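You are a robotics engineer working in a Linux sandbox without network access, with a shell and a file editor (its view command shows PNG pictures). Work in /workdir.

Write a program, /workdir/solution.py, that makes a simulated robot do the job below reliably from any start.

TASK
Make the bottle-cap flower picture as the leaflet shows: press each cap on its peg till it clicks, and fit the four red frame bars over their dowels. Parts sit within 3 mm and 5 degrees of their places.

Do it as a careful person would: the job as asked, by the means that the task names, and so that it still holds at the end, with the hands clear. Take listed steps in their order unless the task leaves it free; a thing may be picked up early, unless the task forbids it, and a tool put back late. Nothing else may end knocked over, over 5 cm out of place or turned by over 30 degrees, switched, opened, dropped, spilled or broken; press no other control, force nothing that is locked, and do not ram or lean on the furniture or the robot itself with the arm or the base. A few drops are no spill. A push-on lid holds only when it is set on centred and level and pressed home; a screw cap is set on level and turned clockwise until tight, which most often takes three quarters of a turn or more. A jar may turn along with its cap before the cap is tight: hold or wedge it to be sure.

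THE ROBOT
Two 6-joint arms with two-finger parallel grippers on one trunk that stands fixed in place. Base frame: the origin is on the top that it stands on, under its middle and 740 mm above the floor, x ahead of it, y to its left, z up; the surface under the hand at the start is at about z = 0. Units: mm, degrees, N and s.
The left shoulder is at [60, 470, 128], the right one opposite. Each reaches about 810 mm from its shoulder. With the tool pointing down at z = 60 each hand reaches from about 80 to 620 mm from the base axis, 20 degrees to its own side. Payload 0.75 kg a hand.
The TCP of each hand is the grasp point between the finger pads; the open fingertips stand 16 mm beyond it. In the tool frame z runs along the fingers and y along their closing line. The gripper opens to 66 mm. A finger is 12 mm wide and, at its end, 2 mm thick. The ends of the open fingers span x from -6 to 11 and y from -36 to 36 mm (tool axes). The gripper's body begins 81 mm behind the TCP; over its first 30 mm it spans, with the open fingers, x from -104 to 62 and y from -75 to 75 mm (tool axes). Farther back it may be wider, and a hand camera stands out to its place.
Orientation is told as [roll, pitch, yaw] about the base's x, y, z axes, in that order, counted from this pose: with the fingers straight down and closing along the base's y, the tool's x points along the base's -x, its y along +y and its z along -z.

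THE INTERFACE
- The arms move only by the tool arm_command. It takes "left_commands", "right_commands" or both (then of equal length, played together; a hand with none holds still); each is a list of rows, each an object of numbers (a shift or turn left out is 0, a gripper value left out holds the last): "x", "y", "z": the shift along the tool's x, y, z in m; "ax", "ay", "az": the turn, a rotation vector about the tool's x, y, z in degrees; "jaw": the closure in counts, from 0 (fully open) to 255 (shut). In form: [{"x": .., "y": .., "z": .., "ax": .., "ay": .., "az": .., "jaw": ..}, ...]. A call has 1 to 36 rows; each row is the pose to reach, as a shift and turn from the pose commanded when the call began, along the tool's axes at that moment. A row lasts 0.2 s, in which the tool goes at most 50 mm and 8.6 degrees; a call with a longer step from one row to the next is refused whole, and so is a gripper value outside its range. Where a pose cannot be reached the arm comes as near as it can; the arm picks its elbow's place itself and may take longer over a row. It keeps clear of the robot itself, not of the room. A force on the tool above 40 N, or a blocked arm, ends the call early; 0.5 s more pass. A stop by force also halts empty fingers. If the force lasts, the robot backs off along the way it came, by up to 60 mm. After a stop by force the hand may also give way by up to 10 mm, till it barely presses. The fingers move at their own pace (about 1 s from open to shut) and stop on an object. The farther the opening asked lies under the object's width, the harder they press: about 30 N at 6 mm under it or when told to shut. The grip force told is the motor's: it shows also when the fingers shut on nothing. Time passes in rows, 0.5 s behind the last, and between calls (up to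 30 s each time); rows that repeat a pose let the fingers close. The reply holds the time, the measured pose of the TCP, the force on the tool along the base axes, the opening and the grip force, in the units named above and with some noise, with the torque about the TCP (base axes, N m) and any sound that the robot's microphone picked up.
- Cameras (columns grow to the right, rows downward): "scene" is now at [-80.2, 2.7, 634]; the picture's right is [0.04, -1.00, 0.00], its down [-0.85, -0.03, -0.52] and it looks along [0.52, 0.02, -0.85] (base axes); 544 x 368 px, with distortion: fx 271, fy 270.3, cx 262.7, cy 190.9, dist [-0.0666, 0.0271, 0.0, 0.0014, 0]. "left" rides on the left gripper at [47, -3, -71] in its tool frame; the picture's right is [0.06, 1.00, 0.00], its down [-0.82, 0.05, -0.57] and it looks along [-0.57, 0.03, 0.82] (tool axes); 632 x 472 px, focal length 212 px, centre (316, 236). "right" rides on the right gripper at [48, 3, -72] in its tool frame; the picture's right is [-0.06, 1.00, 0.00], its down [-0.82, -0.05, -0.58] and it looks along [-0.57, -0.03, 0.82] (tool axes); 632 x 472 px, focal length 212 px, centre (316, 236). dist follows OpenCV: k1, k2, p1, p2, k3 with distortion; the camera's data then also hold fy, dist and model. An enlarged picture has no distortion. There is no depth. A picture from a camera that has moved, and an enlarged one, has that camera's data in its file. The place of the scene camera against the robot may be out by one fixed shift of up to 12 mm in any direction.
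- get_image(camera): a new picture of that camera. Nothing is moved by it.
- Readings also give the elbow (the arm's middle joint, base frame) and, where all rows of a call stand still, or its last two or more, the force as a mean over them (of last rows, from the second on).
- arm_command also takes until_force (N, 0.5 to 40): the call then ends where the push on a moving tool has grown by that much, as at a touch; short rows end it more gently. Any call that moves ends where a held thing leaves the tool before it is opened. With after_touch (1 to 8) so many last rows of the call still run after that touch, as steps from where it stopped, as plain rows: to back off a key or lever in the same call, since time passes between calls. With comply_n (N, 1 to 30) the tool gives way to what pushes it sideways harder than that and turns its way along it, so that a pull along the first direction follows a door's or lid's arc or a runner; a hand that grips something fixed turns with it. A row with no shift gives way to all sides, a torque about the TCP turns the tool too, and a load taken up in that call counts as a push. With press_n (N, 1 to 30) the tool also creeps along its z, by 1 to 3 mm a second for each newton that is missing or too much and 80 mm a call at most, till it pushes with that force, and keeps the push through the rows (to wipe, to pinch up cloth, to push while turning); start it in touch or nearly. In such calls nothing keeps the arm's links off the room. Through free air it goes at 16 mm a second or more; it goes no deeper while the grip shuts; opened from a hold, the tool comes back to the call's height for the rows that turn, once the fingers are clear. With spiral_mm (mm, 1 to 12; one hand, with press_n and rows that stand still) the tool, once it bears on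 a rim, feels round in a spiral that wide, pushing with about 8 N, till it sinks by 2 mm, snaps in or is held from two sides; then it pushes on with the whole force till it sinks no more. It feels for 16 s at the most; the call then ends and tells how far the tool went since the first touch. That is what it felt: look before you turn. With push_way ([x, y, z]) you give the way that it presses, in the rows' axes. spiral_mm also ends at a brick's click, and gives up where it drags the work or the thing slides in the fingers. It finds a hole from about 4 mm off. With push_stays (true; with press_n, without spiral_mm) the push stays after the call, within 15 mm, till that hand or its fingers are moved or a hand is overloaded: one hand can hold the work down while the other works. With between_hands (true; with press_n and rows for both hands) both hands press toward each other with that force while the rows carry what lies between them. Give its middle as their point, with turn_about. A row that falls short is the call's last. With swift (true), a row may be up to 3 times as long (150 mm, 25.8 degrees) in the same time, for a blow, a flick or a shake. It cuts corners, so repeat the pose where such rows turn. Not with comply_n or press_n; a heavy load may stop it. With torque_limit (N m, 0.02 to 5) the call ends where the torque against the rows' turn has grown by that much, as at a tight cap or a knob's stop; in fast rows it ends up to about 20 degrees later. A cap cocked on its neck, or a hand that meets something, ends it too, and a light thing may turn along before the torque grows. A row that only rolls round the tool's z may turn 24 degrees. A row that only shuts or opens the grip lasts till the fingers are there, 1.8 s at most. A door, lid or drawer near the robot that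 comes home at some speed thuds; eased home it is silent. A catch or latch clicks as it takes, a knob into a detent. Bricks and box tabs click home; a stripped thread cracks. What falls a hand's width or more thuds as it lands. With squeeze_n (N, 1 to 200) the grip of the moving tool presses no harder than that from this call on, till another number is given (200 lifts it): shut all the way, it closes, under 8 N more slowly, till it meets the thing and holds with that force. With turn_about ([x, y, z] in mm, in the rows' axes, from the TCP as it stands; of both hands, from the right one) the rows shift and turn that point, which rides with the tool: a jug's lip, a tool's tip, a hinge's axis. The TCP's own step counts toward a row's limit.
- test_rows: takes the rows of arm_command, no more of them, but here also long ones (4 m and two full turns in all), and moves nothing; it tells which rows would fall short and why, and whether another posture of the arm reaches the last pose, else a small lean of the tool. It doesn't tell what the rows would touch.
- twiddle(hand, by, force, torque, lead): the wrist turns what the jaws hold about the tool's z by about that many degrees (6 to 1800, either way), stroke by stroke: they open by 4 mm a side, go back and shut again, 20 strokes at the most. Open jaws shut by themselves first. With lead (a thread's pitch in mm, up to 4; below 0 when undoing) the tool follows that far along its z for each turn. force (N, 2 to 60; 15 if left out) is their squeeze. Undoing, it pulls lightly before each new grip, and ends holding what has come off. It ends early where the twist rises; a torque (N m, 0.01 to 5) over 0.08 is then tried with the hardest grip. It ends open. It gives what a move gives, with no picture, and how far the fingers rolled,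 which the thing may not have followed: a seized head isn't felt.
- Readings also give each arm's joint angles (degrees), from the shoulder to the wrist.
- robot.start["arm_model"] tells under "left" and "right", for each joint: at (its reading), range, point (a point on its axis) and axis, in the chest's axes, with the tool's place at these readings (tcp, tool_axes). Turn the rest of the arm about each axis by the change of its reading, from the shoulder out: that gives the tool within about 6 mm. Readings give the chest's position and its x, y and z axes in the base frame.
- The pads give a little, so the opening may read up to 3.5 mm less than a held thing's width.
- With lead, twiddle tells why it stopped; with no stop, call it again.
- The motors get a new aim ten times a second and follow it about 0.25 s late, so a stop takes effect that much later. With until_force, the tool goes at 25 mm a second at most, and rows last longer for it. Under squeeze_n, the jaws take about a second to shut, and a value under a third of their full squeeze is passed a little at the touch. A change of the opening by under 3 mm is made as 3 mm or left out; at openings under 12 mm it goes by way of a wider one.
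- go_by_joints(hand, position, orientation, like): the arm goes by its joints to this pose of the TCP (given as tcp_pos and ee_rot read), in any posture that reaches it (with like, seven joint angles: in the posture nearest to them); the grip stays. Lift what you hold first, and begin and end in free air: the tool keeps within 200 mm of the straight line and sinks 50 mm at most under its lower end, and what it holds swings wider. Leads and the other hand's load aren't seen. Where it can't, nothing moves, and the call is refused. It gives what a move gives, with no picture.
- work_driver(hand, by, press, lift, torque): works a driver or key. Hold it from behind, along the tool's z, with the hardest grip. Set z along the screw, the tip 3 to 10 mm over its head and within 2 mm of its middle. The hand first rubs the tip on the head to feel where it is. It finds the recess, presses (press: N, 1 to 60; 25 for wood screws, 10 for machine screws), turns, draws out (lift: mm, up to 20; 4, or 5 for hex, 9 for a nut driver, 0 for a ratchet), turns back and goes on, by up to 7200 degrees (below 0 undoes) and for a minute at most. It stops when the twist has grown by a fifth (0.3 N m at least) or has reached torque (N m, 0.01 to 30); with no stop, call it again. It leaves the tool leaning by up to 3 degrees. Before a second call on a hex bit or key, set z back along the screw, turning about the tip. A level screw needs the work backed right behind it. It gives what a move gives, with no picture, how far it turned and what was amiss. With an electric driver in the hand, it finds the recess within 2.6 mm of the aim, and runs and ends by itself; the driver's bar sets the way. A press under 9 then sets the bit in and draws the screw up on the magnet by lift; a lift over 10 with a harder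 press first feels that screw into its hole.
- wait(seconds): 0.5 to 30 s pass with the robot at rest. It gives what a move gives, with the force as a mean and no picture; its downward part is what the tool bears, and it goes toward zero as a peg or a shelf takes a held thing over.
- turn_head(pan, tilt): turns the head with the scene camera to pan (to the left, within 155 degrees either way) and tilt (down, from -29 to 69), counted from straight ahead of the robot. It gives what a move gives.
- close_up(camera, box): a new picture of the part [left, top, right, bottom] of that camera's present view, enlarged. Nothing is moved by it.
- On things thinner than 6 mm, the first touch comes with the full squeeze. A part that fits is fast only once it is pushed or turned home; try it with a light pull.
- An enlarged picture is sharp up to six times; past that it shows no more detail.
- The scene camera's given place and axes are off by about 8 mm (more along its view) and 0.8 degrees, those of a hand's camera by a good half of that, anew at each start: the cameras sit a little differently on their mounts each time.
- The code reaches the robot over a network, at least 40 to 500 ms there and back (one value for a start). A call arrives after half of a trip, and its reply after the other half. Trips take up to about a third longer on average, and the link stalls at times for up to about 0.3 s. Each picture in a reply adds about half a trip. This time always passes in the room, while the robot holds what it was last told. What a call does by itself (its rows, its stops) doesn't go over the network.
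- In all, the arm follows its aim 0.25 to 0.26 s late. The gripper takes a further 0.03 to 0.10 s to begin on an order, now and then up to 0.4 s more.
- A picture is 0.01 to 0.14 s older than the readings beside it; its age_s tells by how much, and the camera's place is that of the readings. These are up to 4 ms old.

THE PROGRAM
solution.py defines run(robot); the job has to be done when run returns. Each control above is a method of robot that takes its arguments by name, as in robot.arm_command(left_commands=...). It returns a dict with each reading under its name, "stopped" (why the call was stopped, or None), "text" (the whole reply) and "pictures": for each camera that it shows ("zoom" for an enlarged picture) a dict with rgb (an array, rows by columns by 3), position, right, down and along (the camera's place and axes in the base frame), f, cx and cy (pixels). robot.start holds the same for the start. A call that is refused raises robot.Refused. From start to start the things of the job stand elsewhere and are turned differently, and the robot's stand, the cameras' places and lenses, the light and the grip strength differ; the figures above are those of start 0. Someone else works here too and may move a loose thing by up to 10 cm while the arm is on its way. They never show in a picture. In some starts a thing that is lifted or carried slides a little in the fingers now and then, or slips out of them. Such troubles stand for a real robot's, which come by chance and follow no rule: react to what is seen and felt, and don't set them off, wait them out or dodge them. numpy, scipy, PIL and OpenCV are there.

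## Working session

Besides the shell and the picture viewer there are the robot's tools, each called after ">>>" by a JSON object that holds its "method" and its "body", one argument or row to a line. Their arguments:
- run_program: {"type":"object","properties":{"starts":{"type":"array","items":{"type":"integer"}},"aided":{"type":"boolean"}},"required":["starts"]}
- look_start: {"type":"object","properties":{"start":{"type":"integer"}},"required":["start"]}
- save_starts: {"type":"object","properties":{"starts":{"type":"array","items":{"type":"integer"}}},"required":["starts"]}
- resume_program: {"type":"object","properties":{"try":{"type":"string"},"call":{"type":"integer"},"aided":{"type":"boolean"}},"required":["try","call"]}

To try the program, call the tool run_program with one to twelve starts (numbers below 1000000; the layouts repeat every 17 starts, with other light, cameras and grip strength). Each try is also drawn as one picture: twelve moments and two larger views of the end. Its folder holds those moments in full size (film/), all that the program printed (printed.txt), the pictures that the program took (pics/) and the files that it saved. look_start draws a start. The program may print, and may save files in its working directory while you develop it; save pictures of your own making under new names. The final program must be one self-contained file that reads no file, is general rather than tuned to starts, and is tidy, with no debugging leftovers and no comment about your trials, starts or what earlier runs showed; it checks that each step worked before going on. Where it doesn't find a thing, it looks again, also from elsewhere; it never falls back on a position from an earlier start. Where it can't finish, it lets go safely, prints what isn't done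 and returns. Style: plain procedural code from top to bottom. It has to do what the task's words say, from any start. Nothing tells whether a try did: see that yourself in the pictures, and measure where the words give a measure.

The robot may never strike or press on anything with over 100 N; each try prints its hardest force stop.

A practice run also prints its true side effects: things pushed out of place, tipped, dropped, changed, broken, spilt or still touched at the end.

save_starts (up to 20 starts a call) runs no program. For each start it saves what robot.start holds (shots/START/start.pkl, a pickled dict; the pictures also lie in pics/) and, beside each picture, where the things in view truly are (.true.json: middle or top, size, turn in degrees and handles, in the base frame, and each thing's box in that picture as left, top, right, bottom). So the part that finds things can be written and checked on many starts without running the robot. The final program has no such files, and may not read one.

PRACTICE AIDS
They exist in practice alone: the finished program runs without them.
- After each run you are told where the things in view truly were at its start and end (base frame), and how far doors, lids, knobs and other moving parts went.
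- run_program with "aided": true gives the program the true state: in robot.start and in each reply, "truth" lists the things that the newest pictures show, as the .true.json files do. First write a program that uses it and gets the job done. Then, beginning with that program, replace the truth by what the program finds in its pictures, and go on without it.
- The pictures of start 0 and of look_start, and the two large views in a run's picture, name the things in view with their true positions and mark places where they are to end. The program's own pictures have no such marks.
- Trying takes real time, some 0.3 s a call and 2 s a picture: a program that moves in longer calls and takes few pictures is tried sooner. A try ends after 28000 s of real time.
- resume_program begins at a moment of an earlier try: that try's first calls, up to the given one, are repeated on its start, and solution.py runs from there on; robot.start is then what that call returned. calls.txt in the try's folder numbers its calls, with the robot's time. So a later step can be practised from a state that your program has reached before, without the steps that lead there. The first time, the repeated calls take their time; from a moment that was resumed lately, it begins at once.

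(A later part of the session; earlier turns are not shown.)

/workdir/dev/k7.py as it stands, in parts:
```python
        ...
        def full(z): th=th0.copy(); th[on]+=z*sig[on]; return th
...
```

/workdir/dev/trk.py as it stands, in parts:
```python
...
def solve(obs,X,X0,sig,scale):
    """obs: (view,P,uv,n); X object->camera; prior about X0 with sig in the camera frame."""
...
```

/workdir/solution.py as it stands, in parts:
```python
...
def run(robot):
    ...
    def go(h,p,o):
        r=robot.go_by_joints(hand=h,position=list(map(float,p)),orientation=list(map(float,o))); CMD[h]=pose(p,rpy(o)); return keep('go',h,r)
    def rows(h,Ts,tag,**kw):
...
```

```bash
mkdir -p /workdir/src; cd /workdir/src; cat > 10_base.py <<'E'
"""Bottle-cap flower picture: press 14 caps on their pegs and fit the four frame bars.

Lengths are in mm and angles in radians.  Poses are 4 x 4 matrices.  The board's frame has its
origin on the table under the board's middle, x toward the flowers' heads and y to the left.
"""
from types import SimpleNamespace

import cv2
import numpy as np
from scipy.optimize import least_squares
from scipy.spatial.transform import Rotation

# ---------------------------------------------------------------- the kit

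BOARD_TOP = 12.0
BOARD_HALF = np.array([114.6, 159.5])
RING_R = 21.04
PEG_R, PEG_H = 11.8, 9.0
DOWEL_H = 13.0
CAP_R, CAP_H = 14.0, 13.0
BAR_W, BAR_H = 18.0, 14.0
BAR_LENGTH = {"long": 320.0, "short": 193.0}
BAR_HOLE = {"long": 110.0, "short": 60.0}


def flower(x, y, first_petal):
    turns = np.radians(first_petal - 72 * np.arange(5))
    return [(x, y)] + [(x + 38 * np.cos(a), y + 38 * np.sin(a)) for a in turns]


PEGS = np.array(flower(30, 74, 10) + flower(34, -52, -10) + [(-40, 8), (-42, -112)])

# ---------------------------------------------------------------- geometry

UP = np.array([0.0, 0.0, 1.0])
TOOL_DOWN = np.diag([-1.0, 1.0, -1.0])
inv = np.linalg.inv
norm = np.linalg.norm


def rot_x(a):
    return np.array([[1, 0, 0], [0, np.cos(a), -np.sin(a)], [0, np.sin(a), np.cos(a)]])


def rot_y(a):
    return np.array([[np.cos(a), 0, np.sin(a)], [0, 1, 0], [-np.sin(a), 0, np.cos(a)]])


def rot_z(a):
    return np.array([[np.cos(a), -np.sin(a), 0], [np.sin(a), np.cos(a), 0], [0, 0, 1]])


def pose(position=(0, 0, 0), rotation=np.eye(3)):
    T = np.eye(4)
    T[:3, :3], T[:3, 3] = rotation, position
    return T


def from_vector(v):
    return pose(v[:3], cv2.Rodrigues(np.array(v[3:], float))[0])


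def to_vector(T):
    return np.r_[T[:3, 3], Rotation.from_matrix(T[:3, :3]).as_rotvec()]


def apply(T, points):
    return np.asarray(points, float) @ T[:3, :3].T + T[:3, 3]


def raised(T, height):
    return pose([0, 0, height]) @ T


def between(A, B, share):
    turn = Rotation.from_matrix(A[:3, :3].T @ B[:3, :3]).as_rotvec()
    return pose(A[:3, 3] + share * (B[:3, 3] - A[:3, 3]), A[:3, :3] @ cv2.Rodrigues(share * turn)[0])


def angle_between(A, B):
    return np.arccos(np.clip((np.trace(A[:3, :3].T @ B[:3, :3]) - 1) / 2, -1, 1))


def heading(T):
    return np.arctan2(T[1, 0], T[0, 0])


def wrap(angle, period=2 * np.pi):
    return (angle + period / 2) % period - period / 2


def circle(count):
    t = np.linspace(0, 2 * np.pi, count, endpoint=False)
    return np.c_[np.cos(t), np.sin(t), 0 * t]


def hand_axes(yaw, lean=0.0):
    """Fingers down, the camera looking toward yaw; lean tips the fingers that way."""
    return rot_z(yaw) @ rot_y(-lean) @ TOOL_DOWN


# ---------------------------------------------------------------- the arms' kinematics

SHOULDER = np.array([60.0, 470.0, 128.0])
UPPER_ARM = np.array([59.55, 0.0, 300.0])
FOREARM, WRIST_TO_TCP = 300.0, 199.7
JOINT_LOW = np.radians([-150, -75, 22, -80, 8, -168])
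JOINT_HIGH = np.radians([150, 66, 168, 80, 120, 168])


def chain(side, q):
    """The tool's pose as the motors read it, with a point on each joint's axis and the axes."""
    R = rot_z(-side * q[0])
    shoulder, across = SHOULDER * [1, side, 1], R[:, 1]
    elbow = shoulder + R @ rot_y(q[1]) @ UPPER_ARM
    R = R @ rot_y(q[1] + q[2] - np.pi / 2)
    wrist = elbow + FOREARM * R[:, 0]
    R = R @ rot_x(-side * q[3])
    axes = [-side * UP, across, across, -side * R[:, 0], R[:, 1]]
    R = R @ rot_y(q[4]) @ rot_x(-side * q[5])
    T = pose(wrist + WRIST_TO_TCP * R[:, 0], R @ rot_y(np.pi / 2))
    return T, np.array([shoulder, shoulder, elbow, wrist, wrist, wrist]), np.array(axes + [-side * R[:, 0]])


def solve_joints(side, T):
    """Joint angles, elbow up, for a tool pose; beyond its reach the arm is stretched out."""
    w = T[:3, 3] - WRIST_TO_TCP * T[:3, 2] - SHOULDER * [1, side, 1]
    upper, offset = norm(UPPER_ARM), np.arctan2(UPPER_ARM[0], UPPER_ARM[2])
    waist = np.arctan2(w[1], w[0])
    bend = np.arccos(np.clip((w @ w - upper ** 2 - FOREARM ** 2) / (2 * upper * FOREARM), -1, 1))
    rise = np.arctan2(w[2], norm(w[:2])) + np.arctan2(FOREARM * np.sin(bend), upper + FOREARM * np.cos(bend))
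    M = (rot_z(waist) @ rot_y(bend - rise)).T @ T[:3, :3] @ rot_y(-np.pi / 2)
    return np.array([-side * waist, np.pi / 2 - rise - offset, bend + offset,
                     -side * np.arctan2(M[1, 0], -M[2, 0]), np.arccos(np.clip(M[0, 0], -1, 1)),
                     -side * np.arctan2(M[0, 1], M[0, 2])])


def jacobian(side, q):
    T, points, axes = chain(side, q)
    return np.vstack([np.cross(axes, T[:3, 3] - points).T, axes.T])


def weight_torques(side, q):
    """The torques (N m) that the arm's own weight puts on its joints."""
    T, points, axes = chain(side, q)
    masses = [(2, 0.8, 0.3 * points[1] + 0.7 * points[2]), (3, 0.75, (points[2] + points[3]) / 2),
              (6, 0.9, apply(T, [-10, 0, -110]))]
    torques = np.zeros(6)
    for last, kg, at in masses:
        torques[:last] -= 9.81e-3 * kg * (np.cross(at - points, UP) * axes).sum(1)[:last]
    return torques


E
cat > 20_vision.py <<'E'
# ---------------------------------------------------------------- pictures and edges


def make_view(picture):
    axes = np.c_[picture["right"], picture["down"], picture["along"]]
    u, _, v = np.linalg.svd(axes)
    image = cv2.GaussianBlur(np.asarray(picture["rgb"], np.float32), (0, 0), 0.7)
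    return SimpleNamespace(told=pose(picture["position"], u @ v), f=picture["f"], image=image,
                           centre=np.array([picture["cx"], picture["cy"]]) - 0.5,
                           size=np.array(image.shape[1::-1]))


def pixels(view, points):
    """Project points that are given in the camera's frame."""
    return view.centre + view.f * points[..., :2] / np.maximum(points[..., 2:], 1e-3)


def in_view(view, points, margin=0):
    uv = pixels(view, points)
    return (points[..., 2] > 12) & (uv > margin).all(-1) & (uv < view.size - 1 - margin).all(-1)


def sample(image, uv):
    grid = np.asarray(uv, np.float32).reshape(len(uv), -1, 2)
    colours = cv2.remap(image, grid[..., 0], grid[..., 1], cv2.INTER_LINEAR, borderMode=cv2.BORDER_REPLICATE)
    return colours.reshape(*uv.shape[:-1], -1)


def logs(colours):
    return np.log(colours + 6)


def find_edges(view, X, points, along, outward, reach, accept):
    """Seek an outline within reach (mm) of where the pose X (thing to camera) puts it.

    accept(inside, outside) judges the colours on an edge's two sides.  Returns the points whose
    edge was found, with its pixel and normal, and how many points lay in view.
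    """
    seen = in_view(view, apply(X, points), 4)
    points, along, outward = points[seen], along[seen], outward[seen]
    if not len(points):
        return SimpleNamespace(view=view, points=points, uv=np.zeros((0, 2)), normal=np.zeros((0, 2)), tried=0)
    Q = apply(X, points)
    uv = pixels(view, Q)
    tangent = pixels(view, apply(X, points + 0.05 * along)) - uv
    normal = tangent[:, ::-1] * [1, -1] / (norm(tangent, axis=1, keepdims=True) + 1e-12)
    normal *= np.sign(((pixels(view, apply(X, points + 0.05 * outward)) - uv) * normal).sum(1, keepdims=True))
    reach = np.clip(reach * view.f / Q[:, 2:], 1.5, 90)
    gap = 5
    steps = np.arange(-int(2 * reach.max()) - gap - 1, int(2 * reach.max()) + gap + 2) * 0.5
    profile = sample(view.image, uv[:, None] + steps[:, None] * normal[:, None])
    inside, outside, steps = profile[:, :-2 * gap], profile[:, 2 * gap:], steps[gap:-gap]
    change = (outside - inside) / (norm(outside - inside, axis=2, keepdims=True) + 1e-6)
    slope = ((profile[:, gap + 1:1 - gap] - profile[:, gap - 1:-1 - gap]) * change).sum(2)
    good = accept(inside, outside) & (abs(steps) <= reach)
    good[:, 1:-1] &= (slope[:, 1:-1] >= slope[:, :-2]) & (slope[:, 1:-1] > slope[:, 2:])
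    good[:, [0, -1]] = False
    score = np.where(good, slope * (1 - 0.5 * (steps / reach) ** 2), 0)
    k = np.nonzero(score.max(1) > 1.5)[0]
    j = score.argmax(1)[k]
    before, peak, after = slope[k, j - 1], slope[k, j], slope[k, j + 1]
    shift = steps[j] + 0.25 * (before - after) / np.minimum(before - 2 * peak + after, -1e-6)
    return SimpleNamespace(view=view, points=points[k], uv=uv[k] + shift[:, None] * normal[k],
                           normal=normal[k], tried=len(points))


def fit_outline(outline, guess, spread, reaches, start=None):
    """Fit a pose (thing to camera) to the edges that outline(pose, reach) finds.

    spread tells how far guess may be off, as shifts along and turns about the thing's own axes.
    """
    X = guess if start is None else start
    for reach in reaches:
        found = outline(X, reach)
        for _ in range(4):
            info = np.diag(1 / np.square(spread))
            pull = -info @ to_vector(inv(guess) @ X)
            misses = []
            for e in found:
                Q = apply(X, e.points)
                per_mm = e.view.f / Q[:, 2]
                miss = ((pixels(e.view, Q) - e.uv) * e.normal).sum(1)
                G = np.c_[e.normal, -(e.normal * Q[:, :2]).sum(1) / Q[:, 2]] * per_mm[:, None] @ X[:3, :3]
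                J = np.c_[G, np.cross(e.points, G)]
                scale = np.maximum(0.4 * reach * per_mm, 0.4)
                weight = 1 / (scale * (1 + (miss / scale) ** 2)) ** 2
                info = info + J.T @ (J * weight[:, None])
                pull = pull - J.T @ (miss * weight)
                misses.append(abs(miss) / np.maximum(0.3 * per_mm, 0.8))
            X = X @ from_vector(np.linalg.solve(info, pull))
    hits = np.array([(m < 1).sum() for m in misses])
    tried = np.array([e.tried for e in found])
    return SimpleNamespace(X=X, cover=inv(info), hits=hits.sum(), share=hits.sum() / max(tried.sum(), 1),
                           shares=hits / np.maximum(tried, 1), found=found)


def flatten(view, camera, low, high, cell, z):
    """The picture laid out on the level z, rows along x and columns along y, and what it covers."""
    x, y = np.meshgrid(np.arange(low[0], high[0], cell), np.arange(low[1], high[1], cell), indexing="ij")
    Q = apply(inv(camera), np.stack([x, y, 0 * x + z], -1))
    return sample(view.image, pixels(view, Q)), in_view(view, Q)


# ---------------------------------------------------------------- the board


def is_pale(colours):
    l = logs(colours)
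    return (abs(l[..., 0] - l[..., 1]) < 0.27) & (abs(l[..., 2] - l[..., 1]) < 0.22)


def ring_edge(inside, outside):
    d = logs(inside) - logs(outside)
    return (d[..., 1] < -0.2) & (d[..., 2] - d[..., 1] > 0.13) & (d[..., 0] - d[..., 1] > 0.06) & is_pale(outside)


def rim_edge(inside, outside):
    d = logs(outside) - logs(inside)
    return (d[..., 2] < -0.2) & (d[..., 1] > -1.4) & (d[..., 0] - d[..., 1] < 0.45) & is_pale(inside)


def board_marks():
    """Points and outward directions of the printed rings and of the board's rim."""
    outward = np.tile(circle(60), (len(PEGS), 1))
    rings = np.c_[np.repeat(PEGS, 60, 0), np.full(len(outward), BOARD_TOP)] + RING_R * outward
    free = (norm(rings[:, None, :2] - PEGS, axis=2) < RING_R + 1.5).sum(1) < 2
    sides = np.repeat(circle(4).round(), 60, 0)
    run = np.tile(np.linspace(-0.98, 0.98, 60), 4)[:, None] * np.cross(UP, sides)
    rim = (sides + run) * np.r_[BOARD_HALF, 0] + BOARD_TOP * UP
    return [(rings[free], outward[free], ring_edge), (rim, sides, rim_edge)]


BOARD_MARKS = board_marks()


def track_board(view, guess, reaches=(5, 2.5, 1.2, 0.7), capped=(), start=None):
    """The board's pose in the camera's frame; capped lists the pegs that carry a cap."""
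    eye = inv(guess)[:3, 3]
    radii = np.where(np.isin(np.arange(len(PEGS)), capped), CAP_R, PEG_R) + 1
    marks = []
    for points, outward, accept in BOARD_MARKS:
        clear = np.ones(len(points), bool)
        for z in (CAP_H / 2, CAP_H):
            sight = points + (eye - points) * z / (eye[2] - BOARD_TOP)
            clear &= (norm(sight[:, None, :2] - PEGS, axis=2) > radii).all(1)
        marks.append((points[clear], outward[clear], accept))

    def outline(X, reach):
        return [find_edges(view, X, p, np.cross(UP, n), n, reach, accept) for p, n, accept in marks]

    return fit_outline(outline, guess, [40, 40, 30, 0.1, 0.1, 0.2], reaches, start)


def search_board(view, camera, centre, capped=()):
    """Find the board anywhere round centre, given a rough pose of the camera."""
    cell, half = 3, 260
    low = np.asarray(centre[:2]) - half
    image, seen = flatten(view, camera, low, low + 2 * half, cell, BOARD_TOP)
    l = logs(image)
    purple = (l[..., 0] - l[..., 1] > 0.07) & (l[..., 2] - l[..., 1] > 0.12) & (image.max(2) > 45) & seen
    purple = cv2.GaussianBlur(purple.astype(np.float32), (0, 0), 1.2)
    x, y = np.mgrid[-44:45, -44:45] * cell
    guesses = []
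    for yaw in np.radians(np.arange(-24, 25, 4)):
        pegs = PEGS @ rot_z(yaw)[:2, :2].T
        d = np.hypot(x[..., None] - pegs[:, 0], y[..., None] - pegs[:, 1]).min(2)
        pattern = np.select([d < 10, d < RING_R, d < RING_R + 15], [-0.3, 1, -0.6], 0).astype(np.float32)
        score = cv2.filter2D(purple, -1, pattern, borderType=cv2.BORDER_CONSTANT)
        at = low + cell * np.array(np.unravel_index(score.argmax(), score.shape))
        guesses.append((score.max(), inv(camera) @ pose([*at, 0], rot_z(yaw))))
    guesses.sort(key=lambda g: -g[0])
    best = None
    for tilt in ([0, 0], [0.05, 0], [-0.05, 0], [0, 0.05], [0, -0.05]):
        for _, guess in guesses[:3]:
            fit = track_board(view, guess @ from_vector([0, 0, 0, *tilt, 0]), (10, 6, 3, 1.5, 0.7), capped)
            if best is None or fit.hits > best.hits:
                best = fit
            if best.share > 0.6 and best.hits > 200:
                return best
    return best if best.share > 0.4 and best.hits > 150 else None


# ---------------------------------------------------------------- the fingers

TIP = 16.0
FINGER_EDGES = [([4.9, -0.1, 16.14], [-4.9, -0.18, 15.86], [0, -1, 0]),
                ([4.89, 1.63, 16.14], [8.97, 10.59, -4], [1, 0, 0.5]),
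                ([-4.9, -0.18, 15.86], [-11.82, 1.78, -4], [-0.3, -1, 0])]


def finger_edge(inside, outside):
    return (outside.sum(-1) > 1.7 * inside.sum(-1)) & (inside.max(-1) < 100) & is_pale(outside)


def fit_fingers(shots, mount):
    """The camera's pose in the tool's frame, from views of the fingers at known openings."""
    def outline(X, reach):
        found = []
        for view, width in shots:
            for mirror in ([1, 1, 1], [1, -1, 1]):
                for a, b, outward in FINGER_EDGES:
                    points = (np.linspace(a, b, 20)[2:-2] + [0, width / 2, 0]) * mirror
                    along = np.tile(points[1] - points[0], (len(points), 1))
                    found.append(find_edges(view, X, points, along, 0 * along + np.multiply(outward, mirror),
                                            reach, finger_edge))
        return found

    best = None
    for shift in np.vstack([np.zeros(3), 5 * np.eye(3), -5 * np.eye(3)]):
        fit = fit_outline(outline, inv(mount), [6, 6, 6, 0.005, 0.005, 0.005], (9, 6, 4, 2, 1, 0.5),
                          inv(mount) @ pose(shift))
        if best is None or fit.hits > best.hits:
            best = fit
        if best.share > 0.7:
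            break
    return best


E
cat > 30_arm.py <<'E'
# ---------------------------------------------------------------- moving the arms

SAG = np.radians([0, 0.15, 0.14, 0, 0, 0])
FRICTION = np.radians([0.33, 0.87, 0.52, 0.2, 0.25, 0.38])
LEVER = np.array([500, 500, 350, 200, 200, 120])
OPEN = 66.0


class Setback(Exception):
    """A step did not work; the job may go on with a fresh attempt."""


def make_arm(job, name, side):
    arm = SimpleNamespace(job=job, name=name, side=side, offsets=np.zeros(6), base=np.eye(4), command=None,
                          extra=np.zeros((3, 6)), sightings=[], parked=False)
    note(arm, job.robot.start)
    arm.mount = inv(chain(side, arm.q)[0]) @ make_view(job.robot.start["pictures"][name]).told
    return arm


def note(arm, reply):
    axes = Rotation.from_euler("xyz", reply[arm.name + "_ee_rot"], degrees=True).as_matrix() @ TOOL_DOWN
    arm.q = solve_joints(arm.side, pose(reply[arm.name + "_tcp_pos"], axes))
    arm.width = reply[arm.name + "_width"]
    arm.force = np.array(reply[arm.name + "_force"])
    arm.reply = reply


def tool(arm, q=None):
    """Where the tool truly is."""
    return arm.base @ chain(arm.side, (arm.q if q is None else q) + arm.offsets)[0]


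def camera(arm):
    return tool(arm) @ arm.mount


def joints(arm, T):
    """The joint readings at which the tool is truly at T."""
    return solve_joints(arm.side, inv(arm.base) @ T) - arm.offsets


def reachable(arm, T, margin=0.0):
    q = joints(arm, T)
    return bool((q > JOINT_LOW + margin).all() and (q < JOINT_HIGH - margin).all())


def aim(arm, q, way=0):
    """The joint command that brings the soft joints to q, each sliding the given way."""
    way = np.zeros(6, int) + way
    return q - SAG * weight_torques(arm.side, q) + way * FRICTION + arm.extra[way, np.arange(6)]


def jump(arm, T):
    """Go by the joints; this also fixes what the commanded pose is."""
    command = chain(arm.side, aim(arm, joints(arm, T)))[0]
    angles = Rotation.from_matrix(command[:3, :3] @ TOOL_DOWN).as_euler("xyz", degrees=True)
    note(arm, arm.job.robot.go_by_joints(hand=arm.name, position=command[:3, 3].tolist(),
                                         orientation=angles.tolist()))
    arm.command, arm.parked = command, False


def send(arm, commands, width=None, **options):
    """Play joint commands as rows, splitting steps that are too long."""
    poses = [arm.command]
    for q in commands:
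        last, T = poses[-1], chain(arm.side, q)[0]
        count = 1 + int(max(norm(T[:3, 3] - last[:3, 3]) / 48, angle_between(last, T) / np.radians(8.3)))
        poses += [between(last, T, (i + 1) / count) for i in range(count)]
    arm.parked = False
    for first in range(1, len(poses), 36):
        rows = []
        for T in poses[first:first + 36]:
            v = to_vector(inv(arm.command) @ T)
            rows.append(dict(zip(("x", "y", "z", "ax", "ay", "az"), np.r_[v[:3] / 1000, np.degrees(v[3:])].tolist())))
            if width is not None:
                rows[-1]["jaw"] = int(round(255 * (1 - width / OPEN)))
        note(arm, arm.job.robot.arm_command(**{arm.name + "_commands": rows}, **options))
        arm.command = poses[first + len(rows) - 1]
        if arm.reply["stopped"]:
            arm.command = chain(arm.side, aim(arm, arm.q))[0]
            raise Setback(f"the {arm.name} arm was stopped: {arm.reply['stopped']}")


def grip(arm, width):
    """Set the opening while the arm rests in the middle of its friction."""
    send(arm, [aim(arm, arm.q)])
    note(arm, arm.job.robot.arm_command(**{arm.name + "_commands": [{"jaw": int(round(255 * (1 - width / OPEN)))}] * 2}))


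def follow(arm, path, width=None):
    """Run through joint readings, leading each joint by its friction."""
    commands, way, last = [], np.zeros(6, int), arm.q
    for q in path:
        way = np.where(abs(q - last) * LEVER > 0.1, np.sign(q - last), way).astype(int)
        commands.append(aim(arm, q, way))
        last = q
    send(arm, commands + commands[-1:], width)
    return way


def eased(count):
    return (1 - np.cos(np.pi * np.arange(1, count + 1) / count)) / 2


def move(arm, goal, pace=25.0, width=None):
    """Go to goal in a straight line, at about pace mm a row."""
    start = tool(arm)
    count = 1 + int(max(norm(goal[:3, 3] - start[:3, 3]) / pace, angle_between(start, goal) / np.radians(5)))
    return follow(arm, [joints(arm, between(start, goal, s)) for s in eased(count + 1)], width)


def settle(arm, goal, tolerance=0.6, points=((0, 0, TIP),), tries=8):
    """Nudge the arm till the given points of the tool are within tolerance of where goal puts them."""
    target = joints(arm, goal)
    for attempt in range(tries + 1):
        miss = norm((apply(goal, points) - apply(tool(arm), points)) * [1, 1, 0.6], axis=1).max()
        if miss < tolerance or attempt == tries:
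            return miss
        start = arm.q
        way = np.where(abs(target - start) * LEVER > 0.35 * tolerance, np.sign(target - start), 0).astype(int)
        send(arm, [aim(arm, start + (target - start) * abs(way) * s, way) for s in (0, 0.5, 1, 1)])
        arm.extra[way, np.arange(6)] += 0.5 * abs(way) * np.clip(target - arm.q, -0.004, 0.004)
        arm.extra[1:] = np.clip(arm.extra[1:], -FRICTION, FRICTION)
        arm.extra[0] = arm.extra[1:].mean(0)


def look(arm, box=None):
    robot = arm.job.robot
    if box is None:
        return make_view(robot.get_image(camera=arm.name)["pictures"][arm.name])
    return make_view(robot.close_up(camera=arm.name, box=[int(b) for b in box])["pictures"]["zoom"])


def park_pose(arm):
    return pose([300, 500 * arm.side, 240], hand_axes(0))


# ---------------------------------------------------------------- calibration

FINGER_BOX = (190, 120, 442, 308)


def calibrate(arm):
    """Fit the joints' zero errors and the arm's footing to all sightings of the board."""
    spread = np.r_[np.radians([0.01, 2.5, 2.5, 6, 3, 3]), 20, 20, 6, np.radians([0.3, 0.3, 4]),
                   0.3, 0.3, 0.3, np.radians([0.25, 0.25, 0.25])]

    def misfit(z):
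        x = z * spread
        base, mount = from_vector(x[6:12]), arm.seen_mount @ from_vector(x[12:])
        errors = [to_vector(inv(seen) @ base @ chain(arm.side, q + x[:6])[0] @ mount) for q, seen in arm.sightings]
        return np.r_[(np.array(errors) / [0.5, 0.5, 0.5, 0.0025, 0.0025, 0.0025]).ravel(), z]

    fit = least_squares(misfit, getattr(arm, "solution", np.zeros(len(spread))), max_nfev=10)
    arm.solution, x = fit.x, fit.x * spread
    arm.offsets, arm.base, arm.mount = x[:6], from_vector(x[6:12]), arm.seen_mount @ from_vector(x[12:])
    return np.sqrt(np.mean(fit.fun ** 2))


def sight_board(arm, view):
    """The camera's true pose, told by the board in this view, or None."""
    job = arm.job
    fit = track_board(view, inv(camera(arm)) @ job.board, capped=job.capped)
    if fit.share < 0.45 or fit.hits < 150:
        fit = search_board(view, camera(arm), job.board[:3, 3], job.capped)
    return None if fit is None else job.board @ inv(fit.X)


def get_to_know(arm):
    """Look at the fingers and at the board from several postures to learn where the hand truly is."""
    job, side = arm.job, arm.side
    arm.seen_mount = arm.mount
    stations = [(-50, 90, 150, 55, 0), (-60, 20, 95, 0, 0), (-40, 190, 110, 95, -10), (10, 40, 90, 130, 10),
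                (-110, 110, 90, 20, -15)]
    for number, (x, y, z, yaw, lean) in enumerate(stations):
        goal = job.board @ pose([x, side * y, z], hand_axes(np.radians(-side * yaw), np.radians(lean)))
        if not reachable(arm, goal):
            continue
        move(arm, goal, 30)
        if number == 1:
            shots = []
            for width in (20, OPEN):
                grip(arm, width)
                shots.append((look(arm, FINGER_BOX), arm.width))
            fit = fit_fingers(shots, arm.mount)
            print(arm.name, "fingers", fit.share, to_vector(inv(fit.X) @ inv(arm.mount)).round(3))
            arm.seen_mount = inv(fit.X)
        seen = sight_board(arm, look(arm))
        if seen is not None:
            print(arm.name, "seen", (to_vector(inv(camera(arm)) @ seen) * [1, 1, 1, 57, 57, 57]).round(1))
            arm.sightings.append((arm.q, seen))
            rms = calibrate(arm)
    print(arm.name, rms, np.degrees(arm.offsets).round(2), (to_vector(arm.base) * [1, 1, 1, 57, 57, 57]).round(2))


E
cat > ../dev/e4.py <<'E'
import pickle
def run(robot):
    job=SimpleNamespace(robot=robot,capped=[])
    arms=[make_arm(job,'left',1),make_arm(job,'right',-1)]
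    LOG={}
    for a in arms: jump(a,park_pose(a))
    robot.turn_head(pan=0,tilt=55)
    p=robot.get_image(camera='scene')['pictures']['scene']; v=make_view(p)
    def zoom(P):
        uv=pixels(v,apply(inv(v.told),P)); lo=np.maximum(uv.min(0),0); hi=np.minimum(uv.max(0),v.size)
        return make_view(robot.close_up(camera='scene',box=[int(x) for x in (*lo,*hi)])['pictures']['zoom'])
    z=zoom([[x,y,0] for x in (100,560) for y in (-240,240)])
    fit=search_board(z,z.told,[330,0]); B=z.told@fit.X
    print('board',fit.share,fit.hits,(to_vector(B)*[1,1,1,57.3,57.3,57.3]).round(2))
    job.board=pose([*B[:2,3],0],rot_z(heading(B))); LOG['board']=job.board; LOG['eye']=job.board@inv(fit.X)
    for s in (1,-1): zoom([[x,s*y,0] for x in (30,750) for y in (130,620)])
    zoom([[B[0,3]+230,y,z] for y in (-200,200) for z in (0,300)])
    for a in arms:
        get_to_know(a); LOG[a.name]=(a.sightings,a.seen_mount,a.offsets,a.base,a.mount)
        if PRESS:
          for P,yaw in ((apply(job.board,[-150,a.side*60,0]),-a.side*70),(apply(job.board,[-85,a.side*20,BOARD_TOP]),0)):
            T=pose(P+[0,0,TIP+8],hand_axes(np.radians(yaw)))
            move(a,raised(T,60),width=0); move(a,T); print('settle',settle(a,T)); q0=a.q; T0=tool(a); R=[]
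            try:
                for d in list(range(2,16,2))+list(range(18,60,4)):
                    send(a,[aim(a,joints(a,raised(T,-d)),np.sign(joints(a,raised(T,-d))-q0).astype(int))]*3)
                    R.append((a.q,solve_joints(a.side,a.command),a.force,a.reply[a.name+'_moment'])); print(d,(apply(tool(a),[0,0,TIP])-P).round(1),a.force,np.degrees(R[-1][1]-aim(a,a.q)).round(2))
                    if a.force[2]>28: break
            except Setback as e: print(e)
            LOG['press',a.name,yaw]=R
            move(a,raised(T,80))
        move(a,park_pose(a),30)
    pickle.dump(LOG,open('log.pkl','wb'))
E
cd ..; (cat src/[123]*.py; echo PRESS=True; cat dev/e4.py) > solution.py
```

```text
(no output)
```

>>> {"method": "run_program", "body": {
  "starts": [0]
}}

```text
start 0: the program ran to its end; ended at 192 s after 120 calls; force stops 0; side effects: none; picture: runs/008_start0/film.png
truly, at the start (base frame, mm): long frame bar middle [376.0, 196.0, 7.0], turned -1.0 degrees; long frame bar middle [320.0, -280.0, 7.0], turned -1.0 degrees; short frame bar middle [417.0, 378.0, 7.0], turned 97.0 degrees; short frame bar middle [400.0, -327.0, 7.0], turned -3.0 degrees; yellow bottle cap middle [407.0, -430.0, 7.0], turned -97.0 degrees; yellow bottle cap middle [506.0, 290.0, 7.0], turned -109.0 degrees; violet bottle cap middle [318.0, -427.0, 7.0], turned -2.0 degrees; violet bottle cap middle [222.0, 270.0, 7.0], turned 40.0 degrees; violet bottle cap middle [285.0, 250.0, 7.0], turned -93.0 degrees; violet bottle cap middle [340.0, -499.0, 7.0], turned -58.0 degrees; violet bottle cap middle [117.0, -327.0, 7.0], turned 17.0 degrees; white bottle cap middle [475.0, -222.0, 7.0], turned -1.0 degrees; white bottle cap middle [625.0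, -354.0, 7.0], turned 30.0 degrees; white bottle cap middle [344.0, 310.0, 7.0], turned -132.0 degrees; white bottle cap middle [474.0, 479.0, 7.0], turned -78.0 degrees; white bottle cap middle [506.0, 77.0, 7.0], turned 180.0 degrees
truly, at the end (base frame, mm): long frame bar middle [376.0, 196.0, 7.0], turned -1.0 degrees; long frame bar middle [320.0, -280.0, 7.0], turned -1.0 degrees; short frame bar middle [417.0, 378.0, 7.0], turned 97.0 degrees; short frame bar middle [400.0, -327.0, 7.0], turned -3.0 degrees; yellow bottle cap middle [407.0, -430.0, 7.0], turned -97.0 degrees; yellow bottle cap middle [506.0, 290.0, 7.0], turned -109.0 degrees; violet bottle cap middle [318.0, -427.0, 7.0], turned -2.0 degrees; violet bottle cap middle [222.0, 270.0, 7.0], turned 40.0 degrees; violet bottle cap middle [285.0, 250.0, 7.0], turned -93.0 degrees; violet bottle cap middle [340.0, -499.0, 7.0], turned -58.0 degrees; violet bottle cap middle [117.0, -327.0, 7.0], turned 17.0 degrees; white bottle cap middle [475.0, -222.0, 7.0], turned -1.0 degrees; white bottle cap middle [625.0, -354.0, 7.0], turned 30.0 degrees; white bottle cap middle [344.0, 310.0, 7.0], turned -132.0 degrees; white bottle cap middle [474.0, 479.0, 7.0], turned -78.0 degrees; white bottle cap middle [506.0, 77.0, 7.0], turned 180.0 degrees
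.7 11.9] [-0.24  1.53  0.32 -0.22 -0.47 -0.11]
18 [ 1.5 -0.7  0.7] [-1.7  1.8 16.9] [-0.24  1.87  0.57 -0.2  -0.6  -0.12]
22 [ 2.2 -1.7  0.7] [-0.6  2.7 19.6] [-0.19  2.18  0.83 -0.24 -0.85 -0.06]
26 [ 2.3 -2.   0.7] [-1.7  3.5 22.9] [-0.22  2.7   0.69 -0.18 -0.88 -0.12]
30 [ 2.6 -3.   0.5] [-3.1  4.7 25.6] [-0.22  3.02  0.89 -0.21 -1.09 -0.11]
34 [ 3.1 -4.1  0.6] [-4.5  8.2 29.6] [-0.21  3.35  1.11 -0.25 -1.32 -0.08]
right seen [-6.  -3.  -1.3  0.1  2.  -2.8]
right fingers 0.6458333333333334 [-1.508  3.676 -1.887  0.    -0.004 -0.   ]
right seen [ 4.2  3.   2.  -0.1 -0.3 -0.2]
right seen [-0.2 -0.7 -2.2  0.1  0.2  0.1]
right seen [-2.3 -3.6 -2.5  0.  -0.2 -0.3]
right seen [ 0.8 -1.1 -1.  -0.1  0.   0. ]
right 1.1513410797608772 [-0.    0.56 -0.88 -0.19  0.85 -3.56] [ 2.51 -5.42 -1.38  0.2   0.12 -0.12]
settle 0.5701657686338207
2 [-1.3 -1.   4.8] [-0.2  1.1  1.6] [-0.42  0.83  0.06  0.18  0.02 -0.38]
4 [-1.2 -1.1  2.6] [-0.3  1.1  2.1] [-0.41  0.88 -0.05  0.19  0.18 -0.38]
6 [-1.  -1.4  0.4] [-1.3 -0.2  3. ] [-0.35  0.78  0.07  0.16 -0.04 -0.2 ]
8 [-0.8 -1.1 -1.9] [-1.6 -1.2  0.9] [-0.34  0.69  0.15  0.16 -0.03 -0.29]
10 [-0.6 -0.7 -2.9] [-1.  -2.1  5.7] [-0.33  0.72  0.32  0.16 -0.23 -0.28]
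12 [-0.6 -0.7 -2.9] [-2.3 -4.2  9.6] [-0.33  0.93  0.43  0.16 -0.55 -0.28]
14 [-0.6 -0.7 -2.9] [-1.2 -1.5 12.5] [-0.33  1.14  0.54  0.16 -0.86 -0.28]
18 [-0.5 -0.8 -2.9] [-1.8 -5.9 21.6] [-0.34  1.68  0.55  0.18 -1.21 -0.29]
22 [-0.5 -0.8 -2.9] [-3.8 -7.8 25.9] [-0.35  2.16  0.66  0.19 -1.7  -0.3 ]
26 [-0.5 -0.7 -2.9] [ -3.6 -10.3  32.8] [-0.35  2.65  0.76  0.2  -2.19 -0.31]
settle 0.7792844756509497
2 [0.8 0.2 6.9] [-2.9 -6.4  1.1] [-0.27  0.7  -0.32  0.22  0.04 -0.42]
4 [1.6 1.9 5.4] [-2.2 -3.7  1. ] [-0.27  0.63 -0.08  0.2  -0.05 -0.3 ]
6 [0.6 0.  1.9] [-0.2  0.7  1.7] [-0.23  0.72  0.37  0.07  0.08 -0.31]
8 [ 0.6 -0.2  0.8] [0.  1.3 2.1] [-0.2   0.88  0.27  0.03  0.11 -0.27]
10 [ 0.5 -0.4 -0. ] [-1.4 -0.9  8.1] [-0.18  0.94  0.42 -0.03 -0.23 -0.22]
12 [ 0.5 -0.3 -0. ] [-0.6 -1.5 10.1] [-0.19  1.08  0.58 -0.03 -0.54 -0.22]
14 [ 0.7  0.2 -0. ] [-0.8 -1.8 11.4] [-0.2   1.3   0.61 -0.01 -0.56 -0.24]
18 [ 1.1  1.4 -0.2] [-1.2 -1.7 16. ] [-0.2   1.61  0.87 -0.03 -0.81 -0.13]
22 [ 1.4  1.9 -0.2] [-0.6 -2.5 20.5] [-0.18  2.12  0.8  -0.09 -0.84 -0.18]
26 [ 1.4  2.3 -0.2] [-2.  -4.3 24.6] [-0.19  2.62  0.78 -0.1  -1.   -0.18]
30 [ 1.9  3.3 -0.3] [-4.  -7.2 27.8] [-0.18  2.98  0.97 -0.13 -1.23 -0.05]
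34 [ 2.5  4.5 -0.3] [-4.1 -6.5 32. ] [-0.16  3.37  1.11 -0.18 -1.35 -0.1 ]
```

```bash
cd /workdir; cat $(ls -d runs/* | tail -1)/printed.txt
```

```text
board 0.9390862944162437 740 [ 3.4795e+02 -1.8850e+01  1.5750e+01  1.1000e-01 -2.6000e-01 -7.0000e-02]
left seen [-2.3  0.1  6.5 -0.2 -0.8 -2.7]
left fingers 0.6458333333333334 [-2.304 -0.285  1.678 -0.     0.003  0.   ]
left seen [-0.9  1.3 -0.9  0.5 -0.3 -0.3]
left seen [ 1.2  0.3 -1.7  0.2  0.1 -0.1]
left seen [ 1.2 -2.9 -2.7  0.1  0.4  0.3]
left seen [ 0.  -0.7 -0.5 -0.   0.   0. ]
left 0.9241747735998076 [-0.    0.28 -0.4   2.19 -0.93  0.84] [ 4.92 -1.03 -2.61 -0.04 -0.03  0.75]
settle 0.31967312731952224
2 [ 1.9 -0.3  5.5] [-2.3  3.6  1.8] [-0.04  0.8  -0.45 -0.16  0.07  0.17]
4 [1.4 1.9 1.9] [-0.4 -0.6  2.6] [-0.06  0.83  0.05 -0.04  0.13  0.07]
6 [ 1.5  1.8 -0.3] [ 0.5 -0.7  1.4] [-0.05  0.85 -0.02 -0.03  0.29  0.06]
8 [ 1.4  1.8 -2.5] [-0.4  1.3  4.9] [-0.06  0.77  0.06 -0.02  0.18  0.04]
10 [ 1.4  1.8 -2.5] [-1.4  0.8  7.7] [-0.02  0.96  0.18 -0.14 -0.12  0.14]
12 [ 1.4  1.8 -2.5] [-2.   2.3 12.9] [-0.02  1.15  0.29 -0.14 -0.42  0.14]
14 [ 1.3  1.8 -2.5] [-0.7  3.  14.5] [-0.03  1.35  0.39 -0.14 -0.72  0.13]
18 [ 1.4  1.8 -2.4] [-2.4  5.8 18.6] [-0.03  1.85  0.41 -0.13 -1.04  0.12]
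22 [ 1.4  1.8 -2.4] [-3.3  8.  25.2] [-0.03  2.31  0.48 -0.13 -1.48  0.12]
26 [ 1.3  1.8 -2.4] [-3.2  9.1 31.1] [-0.04  2.78  0.57 -0.13 -1.93  0.1 ]
settle 1.4537978771111957
2 [-0.   2.3  5. ] [-0.9  3.   1. ] [-0.28  1.04 -0.3  -0.15  0.23 -0.24]
4 [0.3 1.9 2.6] [-0.2  0.2  1.5] [-0.25  0.98 -0.26 -0.19  0.35 -0.21]
6 [0.6 1.5 1.7] [-0.9 -0.7  1.8] [-0.22  1.04 -0.15 -0.23  0.27 -0.17]
8 [0.9 1.3 0.4] [-1.  -1.7  5.9] [-0.19  1.03  0.01 -0.23  0.12 -0.15]
10 [0.9 1.3 0.4] [-0.4 -0.4  9.3] [-0.19  1.17  0.16 -0.23 -0.17 -0.15]
12 [0.9 1.2 0.4] [-2.2  4.   9.8] [-0.2   1.3   0.33 -0.23 -0.47 -0.16]
14 [0.8 0.7 0.4] [-1.5  1.7 11.9] [-0.24  1.53  0.32 -0.22 -0.47 -0.11]
18 [ 1.5 -0.7  0.7] [-1.7  1.8 16.9] [-0.24  1.87  0.57 -0.2  -0.6  -0.12]
22 [ 2.2 -1.7  0.7] [-0.6  2.7 19.6] [-0.19  2.18  0.83 -0.24 -0.85 -0.06]
26 [ 2.3 -2.   0.7] [-1.7  3.5 22.9] [-0.22  2.7   0.69 -0.18 -0.88 -0.12]
30 [ 2.6 -3.   0.5] [-3.1  4.7 25.6] [-0.22  3.02  0.89 -0.21 -1.09 -0.11]
34 [ 3.1 -4.1  0.6] [-4.5  8.2 29.6] [-0.21  3.35  1.11 -0.25 -1.32 -0.08]
right seen [-6.  -3.  -1.3  0.1  2.  -2.8]
right fingers 0.6458333333333334 [-1.508  3.676 -1.887  0.    -0.004 -0.   ]
right seen [ 4.2  3.   2.  -0.1 -0.3 -0.2]
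right seen [-0.2 -0.7 -2.2  0.1  0.2  0.1]
right seen [-2.3 -3.6 -2.5  0.  -0.2 -0.3]
right seen [ 0.8 -1.1 -1.  -0.1  0.   0. ]
right 1.1513410797608772 [-0.    0.56 -0.88 -0.19  0.85 -3.56] [ 2.51 -5.42 -1.38  0.2   0.12 -0.12]
settle 0.5701657686338207
2 [-1.3 -1.   4.8] [-0.2  1.1  1.6] [-0.42  0.83  0.06  0.18  0.02 -0.38]
4 [-1.2 -1.1  2.6] [-0.3  1.1  2.1] [-0.41  0.88 -0.05  0.19  0.18 -0.38]
6 [-1.  -1.4  0.4] [-1.3 -0.2  3. ] [-0.35  0.78  0.07  0.16 -0.04 -0.2 ]
8 [-0.8 -1.1 -1.9] [-1.6 -1.2  0.9] [-0.34  0.69  0.15  0.16 -0.03 -0.29]
10 [-0.6 -0.7 -2.9] [-1.  -2.1  5.7] [-0.33  0.72  0.32  0.16 -0.23 -0.28]
12 [-0.6 -0.7 -2.9] [-2.3 -4.2  9.6] [-0.33  0.93  0.43  0.16 -0.55 -0.28]
14 [-0.6 -0.7 -2.9] [-1.2 -1.5 12.5] [-0.33  1.14  0.54  0.16 -0.86 -0.28]
18 [-0.5 -0.8 -2.9] [-1.8 -5.9 21.6] [-0.34  1.68  0.55  0.18 -1.21 -0.29]
22 [-0.5 -0.8 -2.9] [-3.8 -7.8 25.9] [-0.35  2.16  0.66  0.19 -1.7  -0.3 ]
26 [-0.5 -0.7 -2.9] [ -3.6 -10.3  32.8] [-0.35  2.65  0.76  0.2  -2.19 -0.31]
settle 0.7792844756509497
2 [0.8 0.2 6.9] [-2.9 -6.4  1.1] [-0.27  0.7  -0.32  0.22  0.04 -0.42]
4 [1.6 1.9 5.4] [-2.2 -3.7  1. ] [-0.27  0.63 -0.08  0.2  -0.05 -0.3 ]
6 [0.6 0.  1.9] [-0.2  0.7  1.7] [-0.23  0.72  0.37  0.07  0.08 -0.31]
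8 [ 0.6 -0.2  0.8] [0.  1.3 2.1] [-0.2   0.88  0.27  0.03  0.11 -0.27]
10 [ 0.5 -0.4 -0. ] [-1.4 -0.9  8.1] [-0.18  0.94  0.42 -0.03 -0.23 -0.22]
12 [ 0.5 -0.3 -0. ] [-0.6 -1.5 10.1] [-0.19  1.08  0.58 -0.03 -0.54 -0.22]
14 [ 0.7  0.2 -0. ] [-0.8 -1.8 11.4] [-0.2   1.3   0.61 -0.01 -0.56 -0.24]
18 [ 1.1  1.4 -0.2] [-1.2 -1.7 16. ] [-0.2   1.61  0.87 -0.03 -0.81 -0.13]
22 [ 1.4  1.9 -0.2] [-0.6 -2.5 20.5] [-0.18  2.12  0.8  -0.09 -0.84 -0.18]
26 [ 1.4  2.3 -0.2] [-2.  -4.3 24.6] [-0.19  2.62  0.78 -0.1  -1.   -0.18]
30 [ 1.9  3.3 -0.3] [-4.  -7.2 27.8] [-0.18  2.98  0.97 -0.13 -1.23 -0.05]
34 [ 2.5  4.5 -0.3] [-4.1 -6.5 32. ] [-0.16  3.37  1.11 -0.18 -1.35 -0.1 ]
```

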